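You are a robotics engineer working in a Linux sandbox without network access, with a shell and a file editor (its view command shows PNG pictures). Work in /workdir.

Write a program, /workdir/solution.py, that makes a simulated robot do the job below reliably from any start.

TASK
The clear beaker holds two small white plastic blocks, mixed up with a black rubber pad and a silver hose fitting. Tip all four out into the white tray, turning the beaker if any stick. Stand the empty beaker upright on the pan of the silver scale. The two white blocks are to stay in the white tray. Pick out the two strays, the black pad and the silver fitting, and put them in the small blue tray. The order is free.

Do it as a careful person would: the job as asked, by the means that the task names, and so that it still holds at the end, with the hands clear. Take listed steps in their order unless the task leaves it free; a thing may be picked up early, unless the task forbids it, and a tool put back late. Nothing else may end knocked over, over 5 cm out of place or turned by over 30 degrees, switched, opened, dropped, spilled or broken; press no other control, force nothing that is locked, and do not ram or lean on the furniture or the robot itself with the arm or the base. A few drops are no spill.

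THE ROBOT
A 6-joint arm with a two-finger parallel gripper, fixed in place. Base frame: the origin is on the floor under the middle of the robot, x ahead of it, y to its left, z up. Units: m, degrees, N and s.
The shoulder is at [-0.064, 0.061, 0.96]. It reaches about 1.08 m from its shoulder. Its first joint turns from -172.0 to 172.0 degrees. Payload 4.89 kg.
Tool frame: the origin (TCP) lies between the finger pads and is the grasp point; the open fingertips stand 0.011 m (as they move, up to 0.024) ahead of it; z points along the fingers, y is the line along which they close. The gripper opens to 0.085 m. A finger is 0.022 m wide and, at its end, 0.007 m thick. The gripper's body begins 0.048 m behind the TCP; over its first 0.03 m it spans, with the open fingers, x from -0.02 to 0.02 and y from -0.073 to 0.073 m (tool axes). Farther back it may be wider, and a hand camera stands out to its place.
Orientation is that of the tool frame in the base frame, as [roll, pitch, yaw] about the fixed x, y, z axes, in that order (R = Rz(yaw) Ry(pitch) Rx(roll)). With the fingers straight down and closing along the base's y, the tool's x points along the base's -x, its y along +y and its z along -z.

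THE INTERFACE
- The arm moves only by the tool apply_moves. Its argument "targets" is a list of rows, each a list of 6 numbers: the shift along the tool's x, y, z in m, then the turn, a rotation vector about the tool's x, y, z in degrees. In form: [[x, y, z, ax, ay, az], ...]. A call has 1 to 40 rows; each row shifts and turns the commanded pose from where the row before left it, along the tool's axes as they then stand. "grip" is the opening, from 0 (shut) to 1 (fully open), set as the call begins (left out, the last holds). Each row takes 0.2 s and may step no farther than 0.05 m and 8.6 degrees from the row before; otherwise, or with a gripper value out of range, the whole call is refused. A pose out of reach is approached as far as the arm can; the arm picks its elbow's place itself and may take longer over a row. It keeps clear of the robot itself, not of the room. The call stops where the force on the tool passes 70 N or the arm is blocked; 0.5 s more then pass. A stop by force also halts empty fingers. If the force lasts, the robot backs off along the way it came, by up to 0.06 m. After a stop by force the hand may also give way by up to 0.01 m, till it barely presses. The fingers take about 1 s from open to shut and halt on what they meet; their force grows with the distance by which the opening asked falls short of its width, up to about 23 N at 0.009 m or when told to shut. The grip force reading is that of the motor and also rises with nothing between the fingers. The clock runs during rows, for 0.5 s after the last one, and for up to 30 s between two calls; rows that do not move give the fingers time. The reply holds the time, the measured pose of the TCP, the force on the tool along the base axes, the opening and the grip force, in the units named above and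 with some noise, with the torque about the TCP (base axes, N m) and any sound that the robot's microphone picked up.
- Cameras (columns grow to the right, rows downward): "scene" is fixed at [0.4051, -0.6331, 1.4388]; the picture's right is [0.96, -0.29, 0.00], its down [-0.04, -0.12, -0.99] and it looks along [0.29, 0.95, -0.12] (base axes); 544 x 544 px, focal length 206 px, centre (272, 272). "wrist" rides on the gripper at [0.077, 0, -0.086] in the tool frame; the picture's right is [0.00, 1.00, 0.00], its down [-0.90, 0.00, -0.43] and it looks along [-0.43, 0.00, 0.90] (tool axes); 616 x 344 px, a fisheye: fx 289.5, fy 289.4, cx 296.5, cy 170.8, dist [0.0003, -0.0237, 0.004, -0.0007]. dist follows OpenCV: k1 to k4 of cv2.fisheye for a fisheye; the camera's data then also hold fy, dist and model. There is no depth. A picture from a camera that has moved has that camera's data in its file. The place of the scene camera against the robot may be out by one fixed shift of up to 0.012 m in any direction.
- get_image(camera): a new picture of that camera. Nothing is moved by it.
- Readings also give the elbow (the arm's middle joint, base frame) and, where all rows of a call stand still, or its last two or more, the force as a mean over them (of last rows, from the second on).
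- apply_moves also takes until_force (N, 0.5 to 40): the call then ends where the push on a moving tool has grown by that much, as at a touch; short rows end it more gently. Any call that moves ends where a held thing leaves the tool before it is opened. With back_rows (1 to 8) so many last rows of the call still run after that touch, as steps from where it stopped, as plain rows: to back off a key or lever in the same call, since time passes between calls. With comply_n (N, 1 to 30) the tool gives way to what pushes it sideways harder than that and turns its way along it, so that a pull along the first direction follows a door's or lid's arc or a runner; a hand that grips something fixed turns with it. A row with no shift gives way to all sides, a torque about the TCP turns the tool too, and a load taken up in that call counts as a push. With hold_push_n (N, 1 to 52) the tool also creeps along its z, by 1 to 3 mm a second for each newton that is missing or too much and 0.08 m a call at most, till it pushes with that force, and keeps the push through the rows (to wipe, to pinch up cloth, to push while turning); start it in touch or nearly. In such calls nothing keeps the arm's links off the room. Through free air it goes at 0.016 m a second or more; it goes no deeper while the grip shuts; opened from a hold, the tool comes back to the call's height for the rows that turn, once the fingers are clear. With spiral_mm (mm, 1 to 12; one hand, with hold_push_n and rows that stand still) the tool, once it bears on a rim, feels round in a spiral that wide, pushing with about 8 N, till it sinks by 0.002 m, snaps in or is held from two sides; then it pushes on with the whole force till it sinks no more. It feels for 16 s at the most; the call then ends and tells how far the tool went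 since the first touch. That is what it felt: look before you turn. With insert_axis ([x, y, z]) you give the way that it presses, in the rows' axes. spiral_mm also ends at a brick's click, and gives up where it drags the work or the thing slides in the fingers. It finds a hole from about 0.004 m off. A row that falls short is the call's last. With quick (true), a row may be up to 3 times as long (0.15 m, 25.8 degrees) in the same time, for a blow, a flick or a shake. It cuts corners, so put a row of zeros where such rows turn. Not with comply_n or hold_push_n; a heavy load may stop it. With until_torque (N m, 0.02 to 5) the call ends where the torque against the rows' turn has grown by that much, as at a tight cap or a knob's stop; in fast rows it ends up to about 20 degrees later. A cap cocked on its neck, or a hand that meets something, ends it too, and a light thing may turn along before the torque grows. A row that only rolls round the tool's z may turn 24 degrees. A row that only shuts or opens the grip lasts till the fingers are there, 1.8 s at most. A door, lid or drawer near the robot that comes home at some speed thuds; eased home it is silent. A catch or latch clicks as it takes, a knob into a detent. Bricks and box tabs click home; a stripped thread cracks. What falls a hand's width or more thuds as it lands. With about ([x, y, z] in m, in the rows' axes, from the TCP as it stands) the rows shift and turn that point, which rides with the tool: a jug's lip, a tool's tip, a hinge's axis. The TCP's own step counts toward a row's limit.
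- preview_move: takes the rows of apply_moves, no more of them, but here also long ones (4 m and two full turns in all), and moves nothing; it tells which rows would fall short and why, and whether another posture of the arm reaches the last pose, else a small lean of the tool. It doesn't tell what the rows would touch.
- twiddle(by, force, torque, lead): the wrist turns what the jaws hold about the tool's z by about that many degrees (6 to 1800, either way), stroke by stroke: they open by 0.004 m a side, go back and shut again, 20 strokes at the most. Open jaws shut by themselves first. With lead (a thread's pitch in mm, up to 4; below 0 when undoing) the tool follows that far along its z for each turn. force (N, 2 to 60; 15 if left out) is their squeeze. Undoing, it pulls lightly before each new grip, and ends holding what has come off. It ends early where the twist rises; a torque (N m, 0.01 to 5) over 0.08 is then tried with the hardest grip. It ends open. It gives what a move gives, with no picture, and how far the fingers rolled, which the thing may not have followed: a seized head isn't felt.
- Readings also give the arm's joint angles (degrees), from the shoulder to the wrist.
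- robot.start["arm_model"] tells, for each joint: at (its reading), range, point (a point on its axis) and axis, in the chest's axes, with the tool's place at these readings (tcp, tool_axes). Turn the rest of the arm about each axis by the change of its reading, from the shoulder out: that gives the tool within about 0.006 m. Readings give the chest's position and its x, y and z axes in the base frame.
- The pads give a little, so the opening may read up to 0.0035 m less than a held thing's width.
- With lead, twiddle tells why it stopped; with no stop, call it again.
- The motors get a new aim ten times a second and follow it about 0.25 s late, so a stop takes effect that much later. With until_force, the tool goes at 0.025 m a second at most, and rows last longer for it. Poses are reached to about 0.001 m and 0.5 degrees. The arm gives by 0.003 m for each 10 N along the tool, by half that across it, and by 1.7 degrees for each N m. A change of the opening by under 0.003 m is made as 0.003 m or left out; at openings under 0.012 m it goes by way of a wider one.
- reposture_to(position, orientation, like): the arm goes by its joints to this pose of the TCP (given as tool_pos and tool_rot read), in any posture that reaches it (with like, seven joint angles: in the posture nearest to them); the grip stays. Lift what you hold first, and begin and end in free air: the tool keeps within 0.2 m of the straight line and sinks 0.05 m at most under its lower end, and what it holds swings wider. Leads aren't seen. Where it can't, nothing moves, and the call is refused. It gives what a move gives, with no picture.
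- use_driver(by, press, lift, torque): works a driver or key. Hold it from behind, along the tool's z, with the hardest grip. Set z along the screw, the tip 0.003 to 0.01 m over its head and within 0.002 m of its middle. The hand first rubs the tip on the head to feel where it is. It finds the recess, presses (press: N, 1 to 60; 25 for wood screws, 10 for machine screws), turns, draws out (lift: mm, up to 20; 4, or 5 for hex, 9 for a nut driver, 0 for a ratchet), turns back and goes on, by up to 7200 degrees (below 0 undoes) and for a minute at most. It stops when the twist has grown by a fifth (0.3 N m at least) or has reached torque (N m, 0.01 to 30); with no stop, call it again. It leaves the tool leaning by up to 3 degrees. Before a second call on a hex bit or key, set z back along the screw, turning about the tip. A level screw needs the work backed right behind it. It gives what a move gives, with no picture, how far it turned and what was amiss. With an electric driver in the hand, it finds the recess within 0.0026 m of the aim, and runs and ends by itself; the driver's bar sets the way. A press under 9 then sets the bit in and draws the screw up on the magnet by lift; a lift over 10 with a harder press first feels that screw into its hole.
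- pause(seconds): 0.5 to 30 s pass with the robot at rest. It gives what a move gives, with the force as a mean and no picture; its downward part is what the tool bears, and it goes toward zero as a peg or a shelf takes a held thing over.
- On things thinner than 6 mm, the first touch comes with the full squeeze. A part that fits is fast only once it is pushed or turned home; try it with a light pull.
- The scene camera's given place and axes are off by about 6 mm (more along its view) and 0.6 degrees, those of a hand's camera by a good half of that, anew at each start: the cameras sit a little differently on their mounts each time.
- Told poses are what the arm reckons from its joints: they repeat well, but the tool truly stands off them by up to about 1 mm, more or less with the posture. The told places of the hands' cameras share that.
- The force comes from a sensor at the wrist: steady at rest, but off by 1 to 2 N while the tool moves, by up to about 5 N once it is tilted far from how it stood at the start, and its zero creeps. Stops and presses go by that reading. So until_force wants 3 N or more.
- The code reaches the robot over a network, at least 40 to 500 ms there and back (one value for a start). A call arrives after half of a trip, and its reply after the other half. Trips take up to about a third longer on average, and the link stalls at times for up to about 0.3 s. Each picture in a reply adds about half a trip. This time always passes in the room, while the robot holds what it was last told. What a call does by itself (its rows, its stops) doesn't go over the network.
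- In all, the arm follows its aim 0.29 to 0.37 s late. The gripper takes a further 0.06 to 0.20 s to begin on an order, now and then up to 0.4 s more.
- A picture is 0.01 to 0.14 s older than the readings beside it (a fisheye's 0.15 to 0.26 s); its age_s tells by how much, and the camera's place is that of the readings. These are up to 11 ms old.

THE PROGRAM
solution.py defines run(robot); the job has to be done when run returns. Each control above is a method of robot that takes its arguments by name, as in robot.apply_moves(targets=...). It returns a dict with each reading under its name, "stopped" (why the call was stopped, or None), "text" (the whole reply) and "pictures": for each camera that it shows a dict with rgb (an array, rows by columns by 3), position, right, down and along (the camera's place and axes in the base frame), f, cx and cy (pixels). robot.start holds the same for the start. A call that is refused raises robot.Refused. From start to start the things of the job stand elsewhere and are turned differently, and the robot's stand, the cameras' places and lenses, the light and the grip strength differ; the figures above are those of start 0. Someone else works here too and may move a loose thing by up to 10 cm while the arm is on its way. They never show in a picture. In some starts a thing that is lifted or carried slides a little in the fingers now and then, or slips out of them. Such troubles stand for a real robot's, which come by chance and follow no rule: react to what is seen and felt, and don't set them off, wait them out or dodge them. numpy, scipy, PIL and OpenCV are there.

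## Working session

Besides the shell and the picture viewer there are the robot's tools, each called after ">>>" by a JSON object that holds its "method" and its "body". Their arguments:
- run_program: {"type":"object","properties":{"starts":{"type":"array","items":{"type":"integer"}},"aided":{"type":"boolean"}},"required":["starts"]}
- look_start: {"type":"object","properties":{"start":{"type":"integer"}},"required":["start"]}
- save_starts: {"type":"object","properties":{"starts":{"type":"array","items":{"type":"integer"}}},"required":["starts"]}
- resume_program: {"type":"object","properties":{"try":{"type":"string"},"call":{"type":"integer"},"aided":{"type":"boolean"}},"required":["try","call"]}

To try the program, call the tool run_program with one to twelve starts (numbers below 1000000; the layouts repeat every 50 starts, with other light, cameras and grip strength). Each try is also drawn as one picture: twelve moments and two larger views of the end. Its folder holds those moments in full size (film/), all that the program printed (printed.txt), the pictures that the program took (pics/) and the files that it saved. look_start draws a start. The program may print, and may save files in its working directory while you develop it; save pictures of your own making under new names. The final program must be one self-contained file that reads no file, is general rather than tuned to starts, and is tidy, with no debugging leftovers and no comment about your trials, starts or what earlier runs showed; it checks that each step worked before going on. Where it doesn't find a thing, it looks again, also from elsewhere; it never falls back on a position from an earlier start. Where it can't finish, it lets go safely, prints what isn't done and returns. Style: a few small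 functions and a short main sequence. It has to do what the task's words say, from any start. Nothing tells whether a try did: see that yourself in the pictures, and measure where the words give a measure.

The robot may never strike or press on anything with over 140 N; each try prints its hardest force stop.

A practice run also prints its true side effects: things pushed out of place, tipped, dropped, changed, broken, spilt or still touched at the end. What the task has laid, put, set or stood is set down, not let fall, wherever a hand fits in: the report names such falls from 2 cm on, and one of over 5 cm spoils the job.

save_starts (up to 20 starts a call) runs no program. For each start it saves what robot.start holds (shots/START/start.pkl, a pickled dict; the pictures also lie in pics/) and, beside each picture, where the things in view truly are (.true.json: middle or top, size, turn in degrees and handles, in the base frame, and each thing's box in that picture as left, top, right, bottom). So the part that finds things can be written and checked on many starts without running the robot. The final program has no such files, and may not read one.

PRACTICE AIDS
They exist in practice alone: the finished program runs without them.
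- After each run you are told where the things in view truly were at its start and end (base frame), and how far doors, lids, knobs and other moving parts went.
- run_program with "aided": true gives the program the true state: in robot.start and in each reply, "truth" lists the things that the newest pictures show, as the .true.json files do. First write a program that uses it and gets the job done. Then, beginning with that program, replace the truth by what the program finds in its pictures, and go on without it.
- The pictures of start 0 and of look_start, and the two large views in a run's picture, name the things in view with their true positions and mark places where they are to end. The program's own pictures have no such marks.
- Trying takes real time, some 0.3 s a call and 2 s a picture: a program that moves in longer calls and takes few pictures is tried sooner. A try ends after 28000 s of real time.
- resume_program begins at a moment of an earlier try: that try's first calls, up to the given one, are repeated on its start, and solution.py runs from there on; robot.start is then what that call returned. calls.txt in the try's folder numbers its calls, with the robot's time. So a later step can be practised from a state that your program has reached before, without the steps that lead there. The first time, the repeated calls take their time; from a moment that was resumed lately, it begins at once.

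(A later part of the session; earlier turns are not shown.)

View /workdir/tmp/a.jpg

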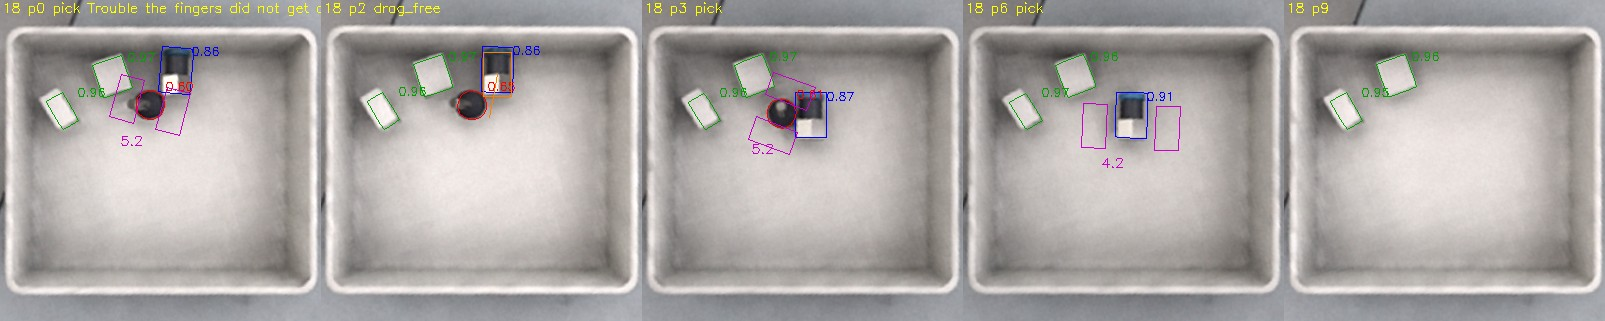

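>>> {"method": "run_program", "body": {"starts": [0,4,15,19,22,16]}}

```text
start 0: the program ran to its end; ended at 299 s after 128 calls; force stops 0; side effects: none; picture: runs/019_start0/film.png
truly, at the start (base frame, m): lab beaker middle [0.37, 0.375, 0.847], turned 14.0 degrees; weighing tray middle [0.636, 0.187, 0.817], turned -90.0 degrees; bench scale pan top [0.528, 0.57, 0.818], turned -45.0 degrees; weighing tray top [0.636, 0.187, 0.804], turned -90.0 degrees; spacer tray middle [0.871, -0.007, 0.807], turned -43.0 degrees; parts bin middle [-0.092, 0.785, 1.093], turned 135.0 degrees
truly, at the end (base frame, m): lab beaker middle [0.524, 0.561, 0.865], turned 43.0 degrees; weighing tray middle [0.636, 0.188, 0.817], turned -90.0 degrees; bench scale pan top [0.528, 0.57, 0.818], turned -45.0 degrees; guide block middle [0.589, 0.146, 0.812], turned -107.0 degrees; weighing tray top [0.636, 0.188, 0.804], turned -90.0 degrees; guide block middle [0.659, 0.197, 0.809], turned 170.0 degrees; spacer tray middle [0.871, -0.008, 0.807], turned -43.0 degrees; hose fitting middle [0.862, -0.023, 0.811], turned -171.0 degrees; bench scale middle [0.515, 0.557, 0.809], turned -45.0 degrees; printer switch middle [0.708, 0.446, 0.895], turned to 60.0 degrees (shut 0.0, open 60.0); bench scale tare button middle [0.493, 0.457, 0.819], slid to -0.0 (shut 0.0, open 0.002); alcohol dispenser dish middle [0.686, 0.799, 0.882], slid to -0.0 (shut 0.0, open 0.012); print button middle [0.743, 0.4, 0.89], slid to -0.0 (shut 0.0, open 0.004); antistatic brush middle [0.734, 0.649, 0.817], turned -145.0 degrees; label roll middle [0.79, 0.486, 0.833], turned 135.0 degrees; alcohol dispenser middle [0.686, 0.799, 0.84], turned 135.0 degrees
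truly, parts that move: bench scale tare button slides from 0 (shut) to 2 (open) mm: -0 at the start, -0 to -0 on the way, -0 at the end; emergency stop button slides from 0 (shut) to 8 (open) mm: 0 at the start, 0 to 0 on the way, 0 at the end; tester power switch turns from 0 (shut) to 60 (open) degrees: 60 at the start, 60 to 60 on the way, 60 at the end; start button slides from 0 (shut) to 4 (open) mm: -0 at the start, -0 to -0 on the way, -0 at the end; reset button slides from 0 (shut) to 4 (open) mm: -0 at the start, -0 to -0 on the way, -0 at the end; mode dial turns from 0 (shut) to 120 (open) degrees: 0 at the start, 0 to 0 on the way, 0 at the end; print button slides from 0 (shut) to 4 (open) mm: -0 at the start, -0 to -0 on the way, -0 at the end; alcohol dispenser dish slides from 0 (shut) to 12 (open) mm: -0 at the start, -0 to -0 on the way, -0 at the end

start 4: the program ran to its end; ended at 479 s after 182 calls; force stops 0; side effects: none; picture: runs/019_start4/film.png
truly, at the start (base frame, m): lab beaker middle [0.47, 0.183, 0.847], turned -36.0 degrees; weighing tray middle [0.841, -0.131, 0.817], turned 98.0 degrees; bench scale pan top [0.655, 0.516, 0.818], turned -45.0 degrees; weighing tray top [0.841, -0.131, 0.804], turned 98.0 degrees; spacer tray middle [0.993, -0.327, 0.807], turned -27.0 degrees
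truly, at the end (base frame, m): lab beaker middle [0.652, 0.516, 0.865], turned 16.0 degrees; weighing tray middle [0.843, -0.121, 0.817], turned 99.0 degrees; bench scale pan top [0.655, 0.516, 0.818], turned -45.0 degrees; weighing tray top [0.843, -0.121, 0.804], turned 99.0 degrees; spacer tray middle [0.991, -0.326, 0.807], turned -26.0 degrees; printer switch middle [0.743, 0.411, 0.895], turned to 60.0 degrees (shut 0.0, open 60.0); bench scale middle [0.642, 0.503, 0.809], turned -45.0 degrees; print button middle [0.779, 0.364, 0.89], slid to -0.0 (shut 0.0, open 0.004); bench scale tare button middle [0.62, 0.404, 0.819], slid to -0.0 (shut 0.0, open 0.002); label roll middle [0.825, 0.45, 0.833], turned 135.0 degrees; alcohol dispenser dish middle [0.721, 0.764, 0.882], slid to -0.0 (shut 0.0, open 0.012); antistatic brush middle [0.861, 0.595, 0.817], turned -145.0 degrees; alcohol dispenser middle [0.721, 0.764, 0.84], turned 135.0 degrees; tester power switch middle [0.836, 0.267, 0.864], turned to 60.0 degrees (shut 0.0, open 60.0); ioniser switch middle [1.068, 0.672, 0.977], turned to 0.0 degrees (shut 0.0, open 60.0); mode dial middle [0.884, 0.219, 0.864], turned to 0.0 degrees (shut 0.0, open 120.0)
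truly, parts that move: start button slides from 0 (shut) to 4 (open) mm: -0 at the start, -0 to -0 on the way, -0 at the end; alcohol dispenser dish slides from 0 (shut) to 12 (open) mm: -0 at the start, -0 to -0 on the way, -0 at the end; printer switch turns from 0 (shut) to 60 (open) degrees: 60 at the start, 60 to 60 on the way, 60 at the end; bench scale tare button slides from 0 (shut) to 2 (open) mm: -0 at the start, -0 to -0 on the way, -0 at the end; print button slides from 0 (shut) to 4 (open) mm: -0 at the start, -0 to -0 on the way, -0 at the end; tester power switch turns from 0 (shut) to 60 (open) degrees: 60 at the start, 60 to 60 on the way, 60 at the end; mode dial turns from 0 (shut) to 120 (open) degrees: 0 at the start, 0 to 0 on the way, 0 at the end; reset button slides from 0 (shut) to 4 (open) mm: -0 at the start, -0 to -0 on the way, -0 at the end
trouble: the fingers did not close on one part alone

start 15: the program ran to its end; ended at 381 s after 150 calls; force stops 0; side effects: none; picture: runs/019_start15/film.png
truly, at the start (base frame, m): lab beaker middle [0.591, 0.206, 0.847], turned -142.0 degrees; weighing tray middle [0.677, 0.073, 0.817], turned -150.0 degrees; bench scale pan top [0.566, 0.605, 0.818], turned -45.0 degrees; weighing tray top [0.677, 0.073, 0.804], turned -150.0 degrees; spacer tray middle [0.977, -0.04, 0.807], turned 49.0 degrees; parts bin middle [-0.057, 0.75, 1.093], turned 135.0 degrees; bench scale tare button middle [0.532, 0.492, 0.819], slid to -0.0 (shut 0.0, open 0.002)
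truly, at the end (base frame, m): lab beaker middle [0.567, 0.602, 0.865], turned -108.0 degrees; weighing tray middle [0.675, 0.072, 0.817], turned -150.0 degrees; bench scale pan top [0.566, 0.605, 0.818], turned -45.0 degrees; guide block middle [0.655, 0.089, 0.809], turned -142.0 degrees; weighing tray top [0.675, 0.072, 0.804], turned -150.0 degrees; spacer tray middle [0.975, -0.04, 0.807], turned 48.0 degrees; hose fitting middle [0.995, -0.054, 0.811], turned 96.0 degrees; bench scale middle [0.554, 0.592, 0.809], turned -45.0 degrees; alcohol dispenser dish middle [0.721, 0.764, 0.882], slid to -0.0 (shut 0.0, open 0.012); bench scale tare button middle [0.532, 0.492, 0.819], slid to -0.0 (shut 0.0, open 0.002); printer switch middle [0.743, 0.411, 0.895], turned to 60.0 degrees (shut 0.0, open 60.0); alcohol dispenser middle [0.721, 0.764, 0.84], turned 135.0 degrees; antistatic brush middle [0.773, 0.684, 0.817], turned -145.0 degrees; print button middle [0.779, 0.364, 0.89], slid to -0.0 (shut 0.0, open 0.004); label roll middle [0.825, 0.45, 0.833], turned 135.0 degrees
truly, parts that move: bench scale tare button slides from 0 (shut) to 2 (open) mm: -0 at the start, -0 to -0 on the way, -0 at the end; emergency stop button slides from 0 (shut) to 8 (open) mm: 0 at the start, 0 to 0 on the way, 0 at the end; mode dial turns from 0 (shut) to 120 (open) degrees: 0 at the start, 0 to 0 on the way, 0 at the end; tester power switch turns from 0 (shut) to 60 (open) degrees: 60 at the start, 60 to 60 on the way, 60 at the end; start button slides from 0 (shut) to 4 (open) mm: -0 at the start, -0 to -0 on the way, -0 at the end; reset button slides from 0 (shut) to 4 (open) mm: -0 at the start, -0 to -0 on the way, -0 at the end; alcohol dispenser dish slides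 from 0 (shut) to 12 (open) mm: -0 at the start, -0 to -0 on the way, -0 at the end; printer switch turns from 0 (shut) to 60 (open) degrees: 60 at the start, 60 to 60 on the way, 60 at the end

start 19: the program ran to its end; ended at 497 s after 186 calls; force stops 0; side effects: none; picture: runs/019_start19/film.png
truly, at the start (base frame, m): lab beaker middle [0.435, 0.228, 0.847], turned 121.0 degrees; weighing tray middle [0.795, -0.078, 0.817], turned -55.0 degrees; bench scale pan top [0.607, 0.508, 0.818], turned -45.0 degrees; weighing tray top [0.795, -0.078, 0.804], turned -55.0 degrees; spacer tray middle [0.96, -0.014, 0.807], turned -141.0 degrees; parts bin middle [-0.021, 0.714, 1.093], turned 135.0 degrees
truly, at the end (base frame, m): lab beaker middle [0.61, 0.504, 0.865], turned 166.0 degrees; weighing tray middle [0.795, -0.068, 0.817], turned -55.0 degrees; bench scale pan top [0.607, 0.508, 0.818], turned -45.0 degrees; weighing tray top [0.795, -0.068, 0.804], turned -55.0 degrees; guide block middle [0.798, -0.023, 0.813], turned 70.0 degrees; spare clamp pad middle [0.95, -0.004, 0.809], turned 87.0 degrees; spacer tray middle [0.956, -0.013, 0.807], turned -144.0 degrees; hose fitting middle [0.972, -0.03, 0.811], turned -175.0 degrees; bench scale middle [0.594, 0.495, 0.809], turned -45.0 degrees; printer switch middle [0.779, 0.375, 0.895], turned to 60.0 degrees (shut 0.0, open 60.0); bench scale tare button middle [0.572, 0.395, 0.819], slid to -0.0 (shut 0.0, open 0.002); alcohol dispenser dish middle [0.757, 0.728, 0.882], slid to -0.0 (shut 0.0, open 0.012); print button middle [0.814, 0.329, 0.89], slid to -0.0 (shut 0.0, open 0.004); antistatic brush middle [0.813, 0.587, 0.817], turned -145.0 degrees; alcohol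 dispenser middle [0.757, 0.728, 0.84], turned 135.0 degrees; label roll middle [0.861, 0.415, 0.833], turned 135.0 degrees
truly, parts that move: bench scale tare button slides from 0 (shut) to 2 (open) mm: -0 at the start, -0 to -0 on the way, -0 at the end; emergency stop button slides from 0 (shut) to 8 (open) mm: 0 at the start, 0 to 0 on the way, 0 at the end; mode dial turns from 0 (shut) to 120 (open) degrees: 0 at the start, 0 to 0 on the way, 0 at the end; tester power switch turns from 0 (shut) to 60 (open) degrees: 60 at the start, 60 to 60 on the way, 60 at the end; printer switch turns from 0 (shut) to 60 (open) degrees: 60 at the start, 60 to 60 on the way, 60 at the end; start button slides from 0 (shut) to 4 (open) mm: -0 at the start, -0 to -0 on the way, -0 at the end; reset button slides from 0 (shut) to 4 (open) mm: -0 at the start, -0 to -0 on the way, -0 at the end; print button slides from 0 (shut) to 4 (open) mm: -0 at the start, -0 to -0 on the way, -0 at the end

start 22: the program ran to its end; ended at 372 s after 145 calls; force stops 0; side effects: none; picture: runs/019_start22/film.png
truly, at the start (base frame, m): lab beaker middle [0.383, -0.302, 0.847], turned 101.0 degrees; weighing tray middle [0.209, -0.562, 0.817], turned -163.0 degrees; bench scale pan top [0.832, -0.339, 0.818], turned -135.0 degrees; weighing tray top [0.209, -0.562, 0.804], turned -163.0 degrees; spacer tray middle [0.086, -0.811, 0.807], turned 125.0 degrees; hose fitting middle [0.388, -0.287, 0.815], turned 101.0 degrees; reset button middle [0.431, -0.636, 0.86], slid to -0.0 (shut 0.0, open 0.004); mode dial middle [0.502, -0.601, 0.864], turned to 0.0 degrees (shut 0.0, open 120.0); tester power switch middle [0.55, -0.553, 0.864], turned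 to 60.0 degrees (shut 0.0, open 60.0); start button middle [0.39, -0.677, 0.86], slid to -0.0 (shut 0.0, open 0.004); emergency stop button middle [0.442, -0.718, 0.878], slid to 0.0 (shut 0.0, open 0.008); print button middle [0.647, -0.496, 0.89], slid to -0.0 (shut 0.0, open 0.004); printer switch middle [0.694, -0.46, 0.895], turned to 60.0 degrees (shut 0.0, open 60.0)
truly, at the end (base frame, m): lab beaker middle [0.833, -0.338, 0.865], turned 156.0 degrees; weighing tray middle [0.209, -0.562, 0.817], turned -163.0 degrees; bench scale pan top [0.832, -0.339, 0.818], turned -135.0 degrees; guide block middle [0.186, -0.599, 0.809], turned 123.0 degrees; weighing tray top [0.209, -0.562, 0.804], turned -163.0 degrees; guide block middle [0.209, -0.592, 0.809], turned -119.0 degrees; spare clamp pad middle [0.065, -0.816, 0.809], turned -175.0 degrees; spacer tray middle [0.084, -0.807, 0.807], turned 123.0 degrees; hose fitting middle [0.181, -0.582, 0.815], turned 145.0 degrees; plug-in relay middle [0.255, -0.813, 0.81], turned 45.0 degrees; relay tray middle [0.247, -0.841, 0.809], turned 45.0 degrees; plug-in relay middle [0.24, -0.87, 0.81], turned 45.0 degrees; empty-socket board middle [0.127, -0.962, 0.81], turned 45.0 degrees; start button middle [0.39, -0.677, 0.86], slid to -0.0 (shut 0.0, open 0.004); rework tray middle [0.085, -1.004, 0.811], turned 45.0 degrees; emergency stop button middle [0.442, -0.718, 0.878], slid to 0.0 (shut 0.0, open 0.008)
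truly, parts that move: reset button slides from 0 (shut) to 4 (open) mm: -0 at the start, -0 to -0 on the way, -0 at the end; mode dial turns from 0 (shut) to 120 (open) degrees: 0 at the start, 0 to 0 on the way, 0 at the end; tester power switch turns from 0 (shut) to 60 (open) degrees: 60 at the start, 60 to 60 on the way, 60 at the end; start button slides from 0 (shut) to 4 (open) mm: -0 at the start, -0 to -0 on the way, -0 at the end; emergency stop button slides from 0 (shut) to 8 (open) mm: 0 at the start, 0 to 0 on the way, 0 at the end; print button slides from 0 (shut) to 4 (open) mm: -0 at the start, -0 to -0 on the way, -0 at the end; printer switch turns from 0 (shut) to 60 (open) degrees: 60 at the start, 60 to 60 on the way, 60 at the end; outer clamp bar turns from 0 (shut) to 88 (open) degrees: 0 at the start, 0 to 0 on the way, 0 at the end
Stopped, because the fitting did not show. Not done: move the strays to the blue tray; leave just the two blocks in the white tray; leave the beaker on the pan

start 16: the program ran to its end; ended at 593 s after 207 calls; force stops 0; side effects: none; picture: runs/019_start16/film.png
truly, at the start (base frame, m): lab beaker middle [0.588, 0.085, 0.847], turned 123.0 degrees; weighing tray middle [0.548, -0.296, 0.817], turned 68.0 degrees; bench scale pan top [0.828, 0.335, 0.818], turned -90.0 degrees; weighing tray top [0.548, -0.296, 0.804], turned 68.0 degrees; spacer tray middle [0.528, -0.543, 0.807], turned 84.0 degrees
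truly, at the end (base frame, m): lab beaker middle [0.83, 0.335, 0.865], turned 144.0 degrees; weighing tray middle [0.538, -0.275, 0.817], turned 67.0 degrees; guide block middle [0.579, -0.303, 0.812], turned 56.0 degrees; weighing tray top [0.538, -0.275, 0.804], turned 67.0 degrees; guide block middle [0.56, -0.306, 0.813], turned -60.0 degrees; spare clamp pad middle [0.548, -0.545, 0.809], turned -149.0 degrees; spacer tray middle [0.528, -0.543, 0.807], turned 84.0 degrees; hose fitting middle [0.549, -0.334, 0.811], turned 63.0 degrees; plug-in relay middle [0.755, -0.395, 0.81], turned 90.0 degrees; reset button middle [0.755, -0.145, 0.86], slid to -0.0 (shut 0.0, open 0.004); relay tray middle [0.77, -0.42, 0.809], turned 90.0 degrees; emergency stop button middle [0.82, -0.195, 0.878], slid to 0.0 (shut 0.0, open 0.008); plug-in relay middle [0.785, -0.445, 0.81], turned 90.0 degrees; mode dial middle [0.78, -0.07, 0.864], turned to 0.0 degrees (shut 0.0, open 120.0); empty-socket board middle [0.77, -0.59, 0.81], turned 90.0 degrees; rework tray middle [0.77, -0.65, 0.811], turned 90.0 degrees
truly, parts that move: start button slides from 0 (shut) to 4 (open) mm: -0 at the start, -0 to -0 on the way, -0 at the end; reset button slides from 0 (shut) to 4 (open) mm: -0 at the start, -0 to -0 on the way, -0 at the end; tester power switch turns from 0 (shut) to 60 (open) degrees: 60 at the start, 60 to 60 on the way, 60 at the end; mode dial turns from 0 (shut) to 120 (open) degrees: 0 at the start, 0 to 0 on the way, 0 at the end; print button slides from 0 (shut) to 4 (open) mm: -0 at the start, -0 to -0 on the way, -0 at the end; printer switch turns from 0 (shut) to 60 (open) degrees: 60 at the start, 60 to 60 on the way, 60 at the end; alcohol dispenser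 dish slides from 0 (shut) to 12 (open) mm: -0 at the start, -0 to -0 on the way, -0 at the end; bench scale tare button slides from 0 (shut) to 2 (open) mm: -0 at the start, -0 to -0 on the way, -0 at the end
trouble: the fingers did not close on one part alone
trouble: the fingers did not close on one part alone
trouble: the fingers did not close on one part alone
trouble: the fingers did not close on one part alone
trouble: the fingers did not close on one part alone
Stopped, because the fitting could not be moved. Not done: move the strays to the blue tray; leave just the two blocks in the white tray; leave the beaker on the pan
```

```bash
cd /workdir && python ev.py p runs/019_start22 runs/019_start16
```

```text
== runs/019_start22
  check_hold 1.19;  plan_pour -66;  shows_through_beaker True;  check_hold 1.09;   #62 t174 attempts/weigh/stand_beaker/feel/follow {'until_force': 4} z0.8835 w68.0 f[0.8 0.1 1.8] stopped in row 23: the force on the tool changed by as much 
  is_on_pan True;
  parts pic19 fitting23:0.52 pad6:0.94 block10:0.97 block10:0.97;
  parts pic20 fitting23:0.48 pad6:0.95 block10:0.97 block10:0.97;  pick pad merit5.3 w3 o12 4.8;  covered_in 0;  covered_in 208;
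  parts pic23 fitting23:0.48 block10:0.97 block10:0.97;  drag_free drag ;   #106 t288 sort_strays/drag_free/lower/feel/follow {'until_force': 4} z0.8508 w0.0 f[-0.3 -0.4  0.9] stopped in row 9: the force on the tool changed by as much a

  parts pic24 block10:0.97 block10:0.96;
  parts pic25 block10:0.96 block10:0.95;
  parts pic26 block10:0.97 block17:0.78;  find_lost Trouble the fitting did not show;  is_on_bench False;  is_on_bench False;  is_on_bench False;  is_on_bench False;
== runs/019_start16
  check_hold 0.76;  plan_pour -66;  shows_through_beaker True;  check_hold 0.84;   #62 t172 attempts/weigh/stand_beaker/feel/follow {'until_force': 4} z0.8904 w67.7 f[ 2.6 -1.8  2.9] stopped in row 21: the force on the tool changed by as much 
  is_on_pan True;
  parts pic19 fitting7:0.59 pad6:0.81 block17:0.95 block17:0.92;
  parts pic20 fitting7:0.67 pad6:0.82 block17:0.94 block17:0.92;  pick pad merit5.5 w14 o23 13.9;  covered_in 0;   #91 t249 sort_strays/move_to_blue/set_down/feel/follow {'until_force': 4} z0.8365 w13.9 f[ 0.5 -0.9  1.2] stopped in row 14: the force on the tool changed by as much 
  covered_in 237;
  parts pic23 fitting7:0.64 pad6:0.49 block17:0.95;  drag_free drag ;   #106 t286 sort_strays/drag_free/lower/feel/follow {'until_force': 4} z0.8452 w0.0 f[ 0.3 -0.4  0.6] stopped in row 11: the force on the tool changed by as much 

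  parts pic24 fitting7:0.64 block17:0.95 block17:0.95;  move_aside block merit3.6 w9 o15 Trouble the fingers did not close on one part alone;  pick block merit3.6 w9 o15 Trouble the fingers did not close on one part alone;  trouble the fingers did not close on one part alone;
  parts pic25 fitting7:0.64 block17:0.96 block17:0.94;  drag_free drag ;   #130 t362 sort_strays/drag_free/lower/feel/follow {'until_force': 4} z0.8409 w0.0 f[ 0.1 -0.9  0.7] stopped in row 12: the force on the tool changed by as much 

  parts pic26 fitting7:0.73 block17:0.96 block17:0.95;  move_aside block merit4.1 w9 o18 Trouble the fingers did not close on one part alone;  pick block merit4.1 w9 o18 Trouble the fingers did not close on one part alone;  trouble the fingers did not close on one part alone;
  parts pic27 fitting7:0.73 block17:0.95 block17:0.94;  drag_free drag ;   #154 t438 sort_strays/drag_free/lower/feel/follow {'until_force': 4} z0.8412 w0.0 f[ 0.  -0.4  0.4] stopped in row 12: the force on the tool changed by as much 

  parts pic28 fitting7:0.71 block17:0.96 block17:0.95;  move_aside block merit3.1 w9 o15 Trouble the fingers did not close on one part alone;  pick block merit3.1 w9 o15 Trouble the fingers did not close on one part alone;  trouble the fingers did not close on one part alone;
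  parts pic29 fitting7:0.77 block17:0.96 block17:0.95;  move_aside block merit3.5 w9 o15 Trouble the fingers did not close on one part alone;  pick block merit3.5 w9 o15 Trouble the fingers did not close on one part alone;  trouble the fingers did not close on one part alone;
  parts pic30 fitting7:0.77 block17:0.95 block17:0.95;  drag_free drag ;   #190 t549 sort_strays/drag_free/lower/feel/follow {'until_force': 4} z0.8411 w0.0 f[ 0.3 -0.5  0.8] stopped in row 12: the force on the tool changed by as much 

  parts pic31 fitting7:0.77 block17:0.95 block17:0.95;  move_aside block merit2.7 w9 o15 Trouble the fingers did not close on one part alone;  pick block merit2.7 w9 o15 Trouble the fingers did not close on one part alone;  trouble the fingers did not close on one part alone;
```

View /workdir/tmp/a.jpg

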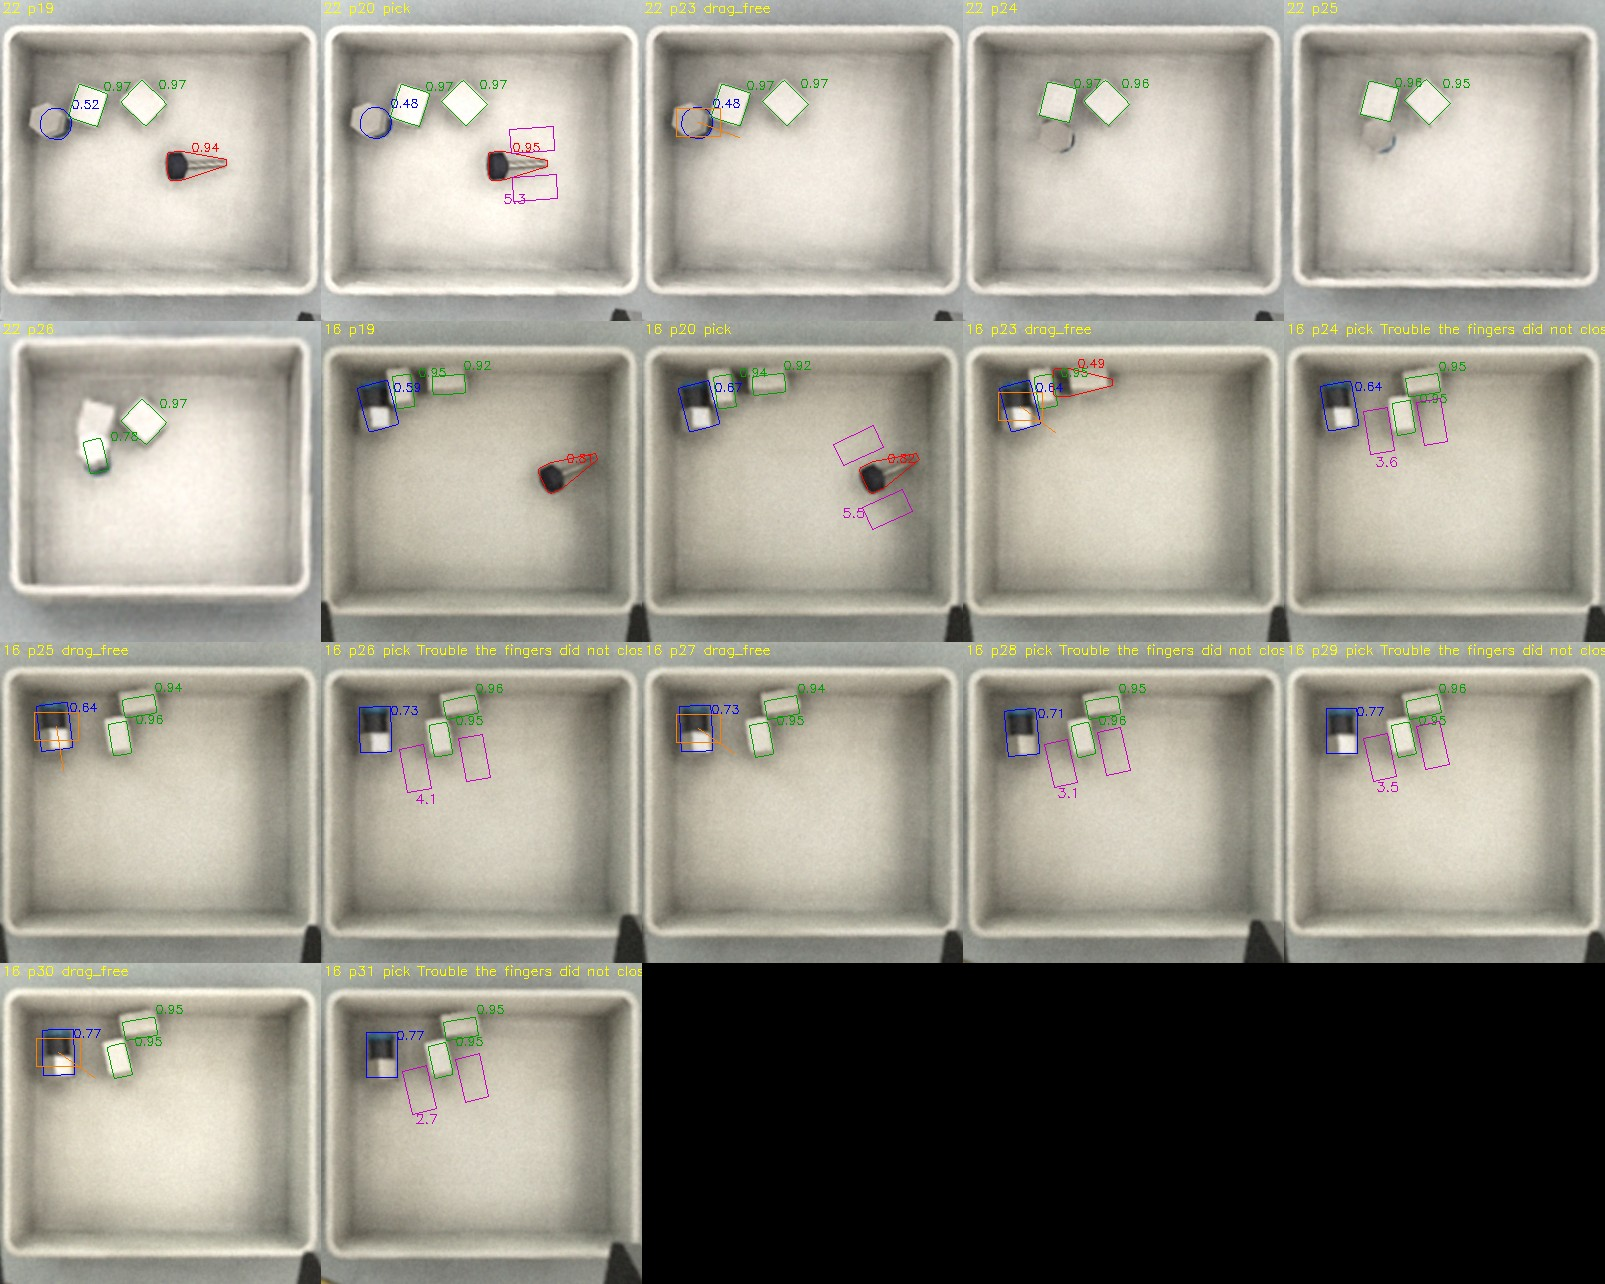

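```bash
cd /workdir && cat t_land.py; python ev.py p runs/019_start0 runs/019_start4 runs/019_start15 runs/019_start19 | cut -c1-260
```

```text
from ev import *
ims=[];lab=[]
for d in sys.argv[1:]:
    E=events(d)
    P=[e for e in E if e['kind']=='parts_in'][:1]
    if not P: continue
    tray=F([x for x in P[0]['args'] if isa(x,'Found')][0])
    hd=[x for x in E if x['kind']=='plan_pour'][0]['out'][0][0][2];h=cis(hd)
    o=f"{d[5:]} dir{wrap(hd-tray.yaw,180):.0f}"
    for p in map(F,P[0]['out']):
        q=(footprint(p).mean()-tray.spot)/h*1000;o+=f" {p.shape.name[0]}{p.shape.height*1000:.0f}({q.real:.0f},{q.imag:.0f})w{room_in(tray,footprint(p)).min()*1000:.0f}"
    print(o)
    a,b=trays(d,1);q=h/cis(tray.yaw)*36
    cv2.arrowedLine(a[0],(160,160),(int(160+q.real),int(160+q.imag)),(255,255,0),1);ims+=a;lab+=b
sheet(ims,'tmp/a.jpg',4,lab)

== runs/019_start0
  check_hold 1.57;  plan_pour -68;  shows_through_beaker True;  check_hold 1.46;   #61 t153 attempts/weigh/stand_beaker/feel/follow {'until_force': 4} z0.8844 w69.6 f[-1.3 -0.8 -0.3] stopped in row 23: the force on the tool changed by as much 
  is_on_pan True;
  parts pic19 fitting7:0.54 pad6:0.86 block17:0.97 block10:0.97;
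  parts pic20 fitting7:0.54 pad6:0.70 block17:0.97 block10:0.95;  pick pad merit3.9 w15 o24 14.1;  covered_in 0;  covered_in 217;
  parts pic23 fitting7:0.51 block17:0.96 block10:0.95;  pick fitting merit2.2 w22 o31 23.2;  covered_in 214;  covered_in 505;
  parts pic26 block17:0.97 block10:0.90;  is_on_pan True;
== runs/019_start4
  check_hold 1.13;  plan_pour -92;  shows_through_beaker True;  check_hold 0.78;   #61 t168 attempts/weigh/stand_beaker/feel/follow {'until_force': 4} z0.8837 w69.2 f[ 0.5  1.8 -2.1] stopped in row 23: the force on the tool changed by as much 
  is_on_pan True;
  parts pic19 fitting7:0.59 pad6:0.93 block10:0.95 block10:0.91;
  parts pic20 fitting7:0.60 pad6:0.92 block10:0.94 block10:0.94;  pick pad merit5.3 w3 o12 4.8;  covered_in 0;   #90 t245 sort_strays/move_to_blue/set_down/feel/follow {'until_force': 4} z0.8306 w4.8 f[ 0.  -0.1  0. ] stopped in row 14: the force on the tool c
  covered_in 215;
  parts pic23 fitting7:0.59 block10:0.92 block10:0.90;  pick fitting merit1.1 w25 o34 Trouble the fingers did not close on one part alone;  trouble the fingers did not close on one part alone;  covered_in 217;
  parts pic25 fitting7:0.68 block10:0.95 block10:0.92;  move_aside block merit4.8 w15 o24 ;  pick block merit4.8 w15 o24 16.0;
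  parts pic26 fitting7:0.72 block10:0.96 block10:0.93;  drag_free drag ;   #139 t379 sort_strays/drag_free/lower/feel/follow {'until_force': 4} z0.8413 w0.0 f[-0.1  0.1  0.9] stopped in row 13: the force on the tool changed by as much 

  parts pic27 fitting7:0.57 block10:0.95 block10:0.95;  pick fitting merit4.8 w15 o24 16.0;  covered_in 214;  covered_in 502;
  parts pic30 block10:0.95 block10:0.92;  is_on_pan True;
== runs/019_start15
  check_hold 1.25;  plan_pour -65;  shows_through_beaker True;  check_hold 1.27;   #61 t155 attempts/weigh/stand_beaker/feel/follow {'until_force': 4} z0.8841 w69.6 f[-1.1  0.8  5. ] stopped in row 23: the force on the tool changed by as much 
  is_on_pan True;
  parts pic19 fitting7:0.85 pad6:0.94 block10:0.97 block17:0.96;
  parts pic20 fitting7:0.86 pad6:0.94 block10:0.97 block17:0.95;  drag_free drag ;   #81 t205 sort_strays/drag_free/lower/feel/follow {'until_force': 4} z0.8420 w0.0 f[0.7 0.6 0.9] stopped in row 12: the force on the tool changed by as much 

  parts pic21 fitting7:0.83 pad6:0.94 block10:0.97 block17:0.96;  pick fitting merit3.8 w15 o24 15.9;  covered_in 0;  covered_in 331;
  parts pic24 pad6:0.94 block10:0.98 block17:0.95;  drag_free drag ;   #113 t292 sort_strays/drag_free/lower/feel/follow {'until_force': 4} z0.8431 w0.0 f[1.3 1.3 1.3] stopped in row 12: the force on the tool changed by as much 

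  parts pic25 pad6:0.94 block10:0.98 block17:0.95;  pick pad merit5.0 w14 o23 14.1;  covered_in 343;  covered_in 551;
  parts pic28 block10:0.98 block17:0.96;  is_on_pan True;
== runs/019_start19
  check_hold 1.51;  plan_pour -79;  shows_through_beaker True;  check_hold 1.47;   #61 t164 attempts/weigh/stand_beaker/feel/follow {'until_force': 4} z0.8843 w68.3 f[0.1 5.  0.2] stopped in row 22: the force on the tool changed by as much 
  is_on_pan True;
  parts pic19 fitting7:0.76 pad6:0.93 block10:0.97 block17:0.95;
  parts pic20 fitting7:0.71 pad6:0.93 block10:0.97 block17:0.95;  move_aside block merit1.8 w16 o20 ;  pick block merit1.8 w16 o20 16.0;
  parts pic21 fitting7:0.72 pad6:0.93 block10:0.97 block17:0.96;  drag_free drag ;   #97 t264 sort_strays/drag_free/lower/feel/follow {'until_force': 4} z0.8416 w0.0 f[0.4 0.3 0. ] stopped in row 13: the force on the tool changed by as much 

  parts pic22 fitting7:0.86 pad6:0.93 block10:0.97 block17:0.95;  pick fitting merit1.1 w22 o28 22.8;  covered_in 0;  covered_in 307;
  parts pic25 pad6:0.93 block10:0.97 block17:0.96;  move_aside block merit2.5 w19 o28 ;  pick block merit2.5 w19 o28 18.0;
  parts pic26 pad6:0.93 block10:0.97 block17:0.94;  drag_free drag ;   #145 t399 sort_strays/drag_free/lower/feel/follow {'until_force': 4} z0.8426 w0.0 f[-0.2  0.5  0.4] stopped in row 12: the force on the tool changed by as much 

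  parts pic27 pad6:0.93 block10:0.97 block17:0.95;  pick pad merit2.6 w16 o25 15.3;  covered_in 310;   #165 t461 sort_strays/move_to_blue/set_down/feel/follow {'until_force': 4} z0.8344 w15.3 f[0.  1.2 0.1] stopped in row 14: the force on the tool changed by a
  covered_in 520;
  parts pic30 block10:0.97 block17:0.97;  is_on_pan True;
```

View /workdir/tmp/a.jpg

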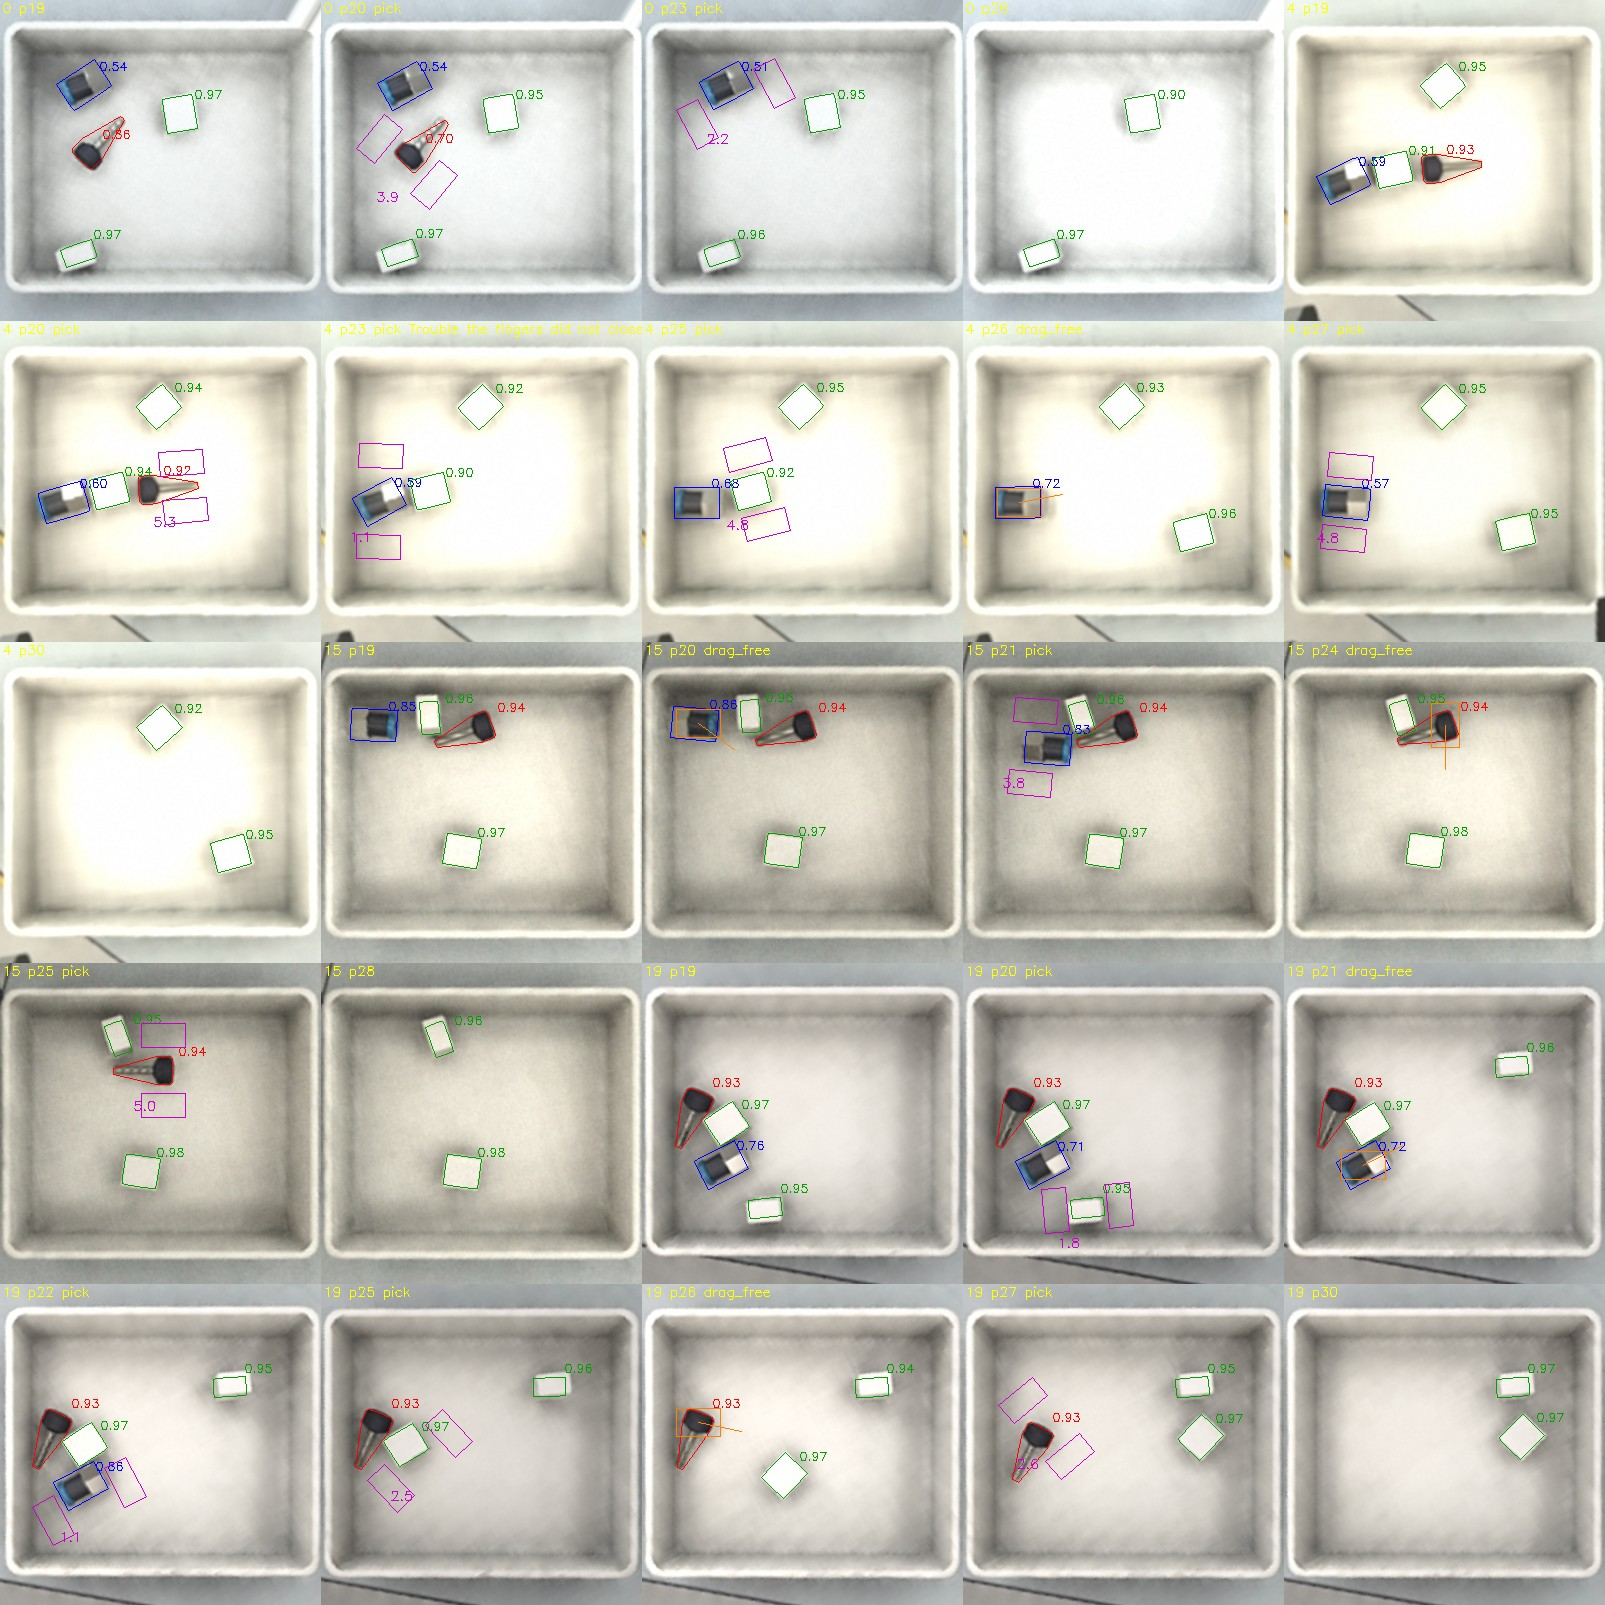

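```bash
cd /workdir && python t_land.py runs/019_* runs/013_*; grep -n "LIP_" tmp/src_013/f_beaker.py | head -5; cat t_pour.py | head -40
```

```text
019_start0 dir45 f7(54,-1)w6 p6(28,-18)w22 b17(-4,-62)w3 b10(10,23)w23
019_start15 dir-84 f7(32,-58)w1 p6(35,-9)w10 b10(-25,-7)w23 b17(39,-30)w5
019_start16 dir21 f7(62,17)w4 p6(-36,18)w8 b17(52,29)w2 b17(32,40)w3
019_start19 dir-25 f7(46,-1)w12 p6(47,29)w3 b10(34,16)w17 b17(35,-30)w8
019_start22 dir28 f23(55,-8)w6 p6(-13,4)w33 b10(45,7)w18 b10(21,21)w16
019_start4 dir-16 f7(51,4)w2 p6(2,-3)w44 b10(-10,36)w7 b10(26,3)w30
013_start0 dir44 f7(60,4)w1 p6(42,-9)w11 b17(26,21)w14 b17(62,-21)w1
013_start15 dir-84 f7(-18,-46)w6 p9(-13,4)w35 b10(7,34)w22 b17(-0,2)w51
013_start17 dir21 f7(-25,27)w19 p6(2,14)w30 b10(36,-5)w19 b10(-7,-6)w38
013_start18 dir-86 f7(46,5)w-1 p9(27,-7)w21 b10(40,-27)w3 b17(21,-51)w9
013_start19 dir-25 f23(65,-17)w5 p6(-13,-23)w24 b17(31,54)w6 b17(30,-0)w31
013_start2 dir55 f7(47,1)w4 p9(10,2)w39 b17(25,-24)w23 b17(40,23)w1
013_start3 dir79 f7(37,-19)w12 p6(-13,1)w24 b17(16,-6)w32 b10(14,56)w4
9:LIP_DOWN = [(55, -0.016, 0.15), (80, -0.016, 0.082), (90, -0.016, 0.064), (100, -0.016, 0.047)]
10:LIP_BACK = [(112, -0.018, 0.026), (125, -0.024, 0.019), (135, -0.028, 0.032)]
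11:LIP_SHAKE = [(150, -0.02, 0.05), (140, -0.02, 0.045)] * 3
12:LIP_UP = [(135, -0.026, 0.055), (105, -0.016, 0.085), (80, -0.016, 0.11), (55, -0.016, 0.16)]
103:        down, back, out = plan_pour(arm, eye, tray.spot, [LIP_DOWN, LIP_BACK, LIP_SHAKE * shake + LIP_UP], 0.015 * shake)
from ev import *
ims=[];lab=[]
for d in sys.argv[1:]:
    L=[e for e in load(d) if 'tilt' in e];print(d);prev=''
    for e in L:
        o=''
        for k in('fitting','pad','block'):
            for t in truths(e,k):
                q=(t[0]-e['tray'])/cis(e['h'])*1000;o+=f" {k[0]}({q.real:.0f},{q.imag:.0f},{(t[2]-.804)*1000:.0f})"
        if o: print(e['tilt'],o)
    for e in L[4::3][:8]: ims.append(e['pic']['rgb'][40:300,170:430]);lab.append(e['tilt'])
sheet(ims,'tmp/a.jpg',8,lab)
```

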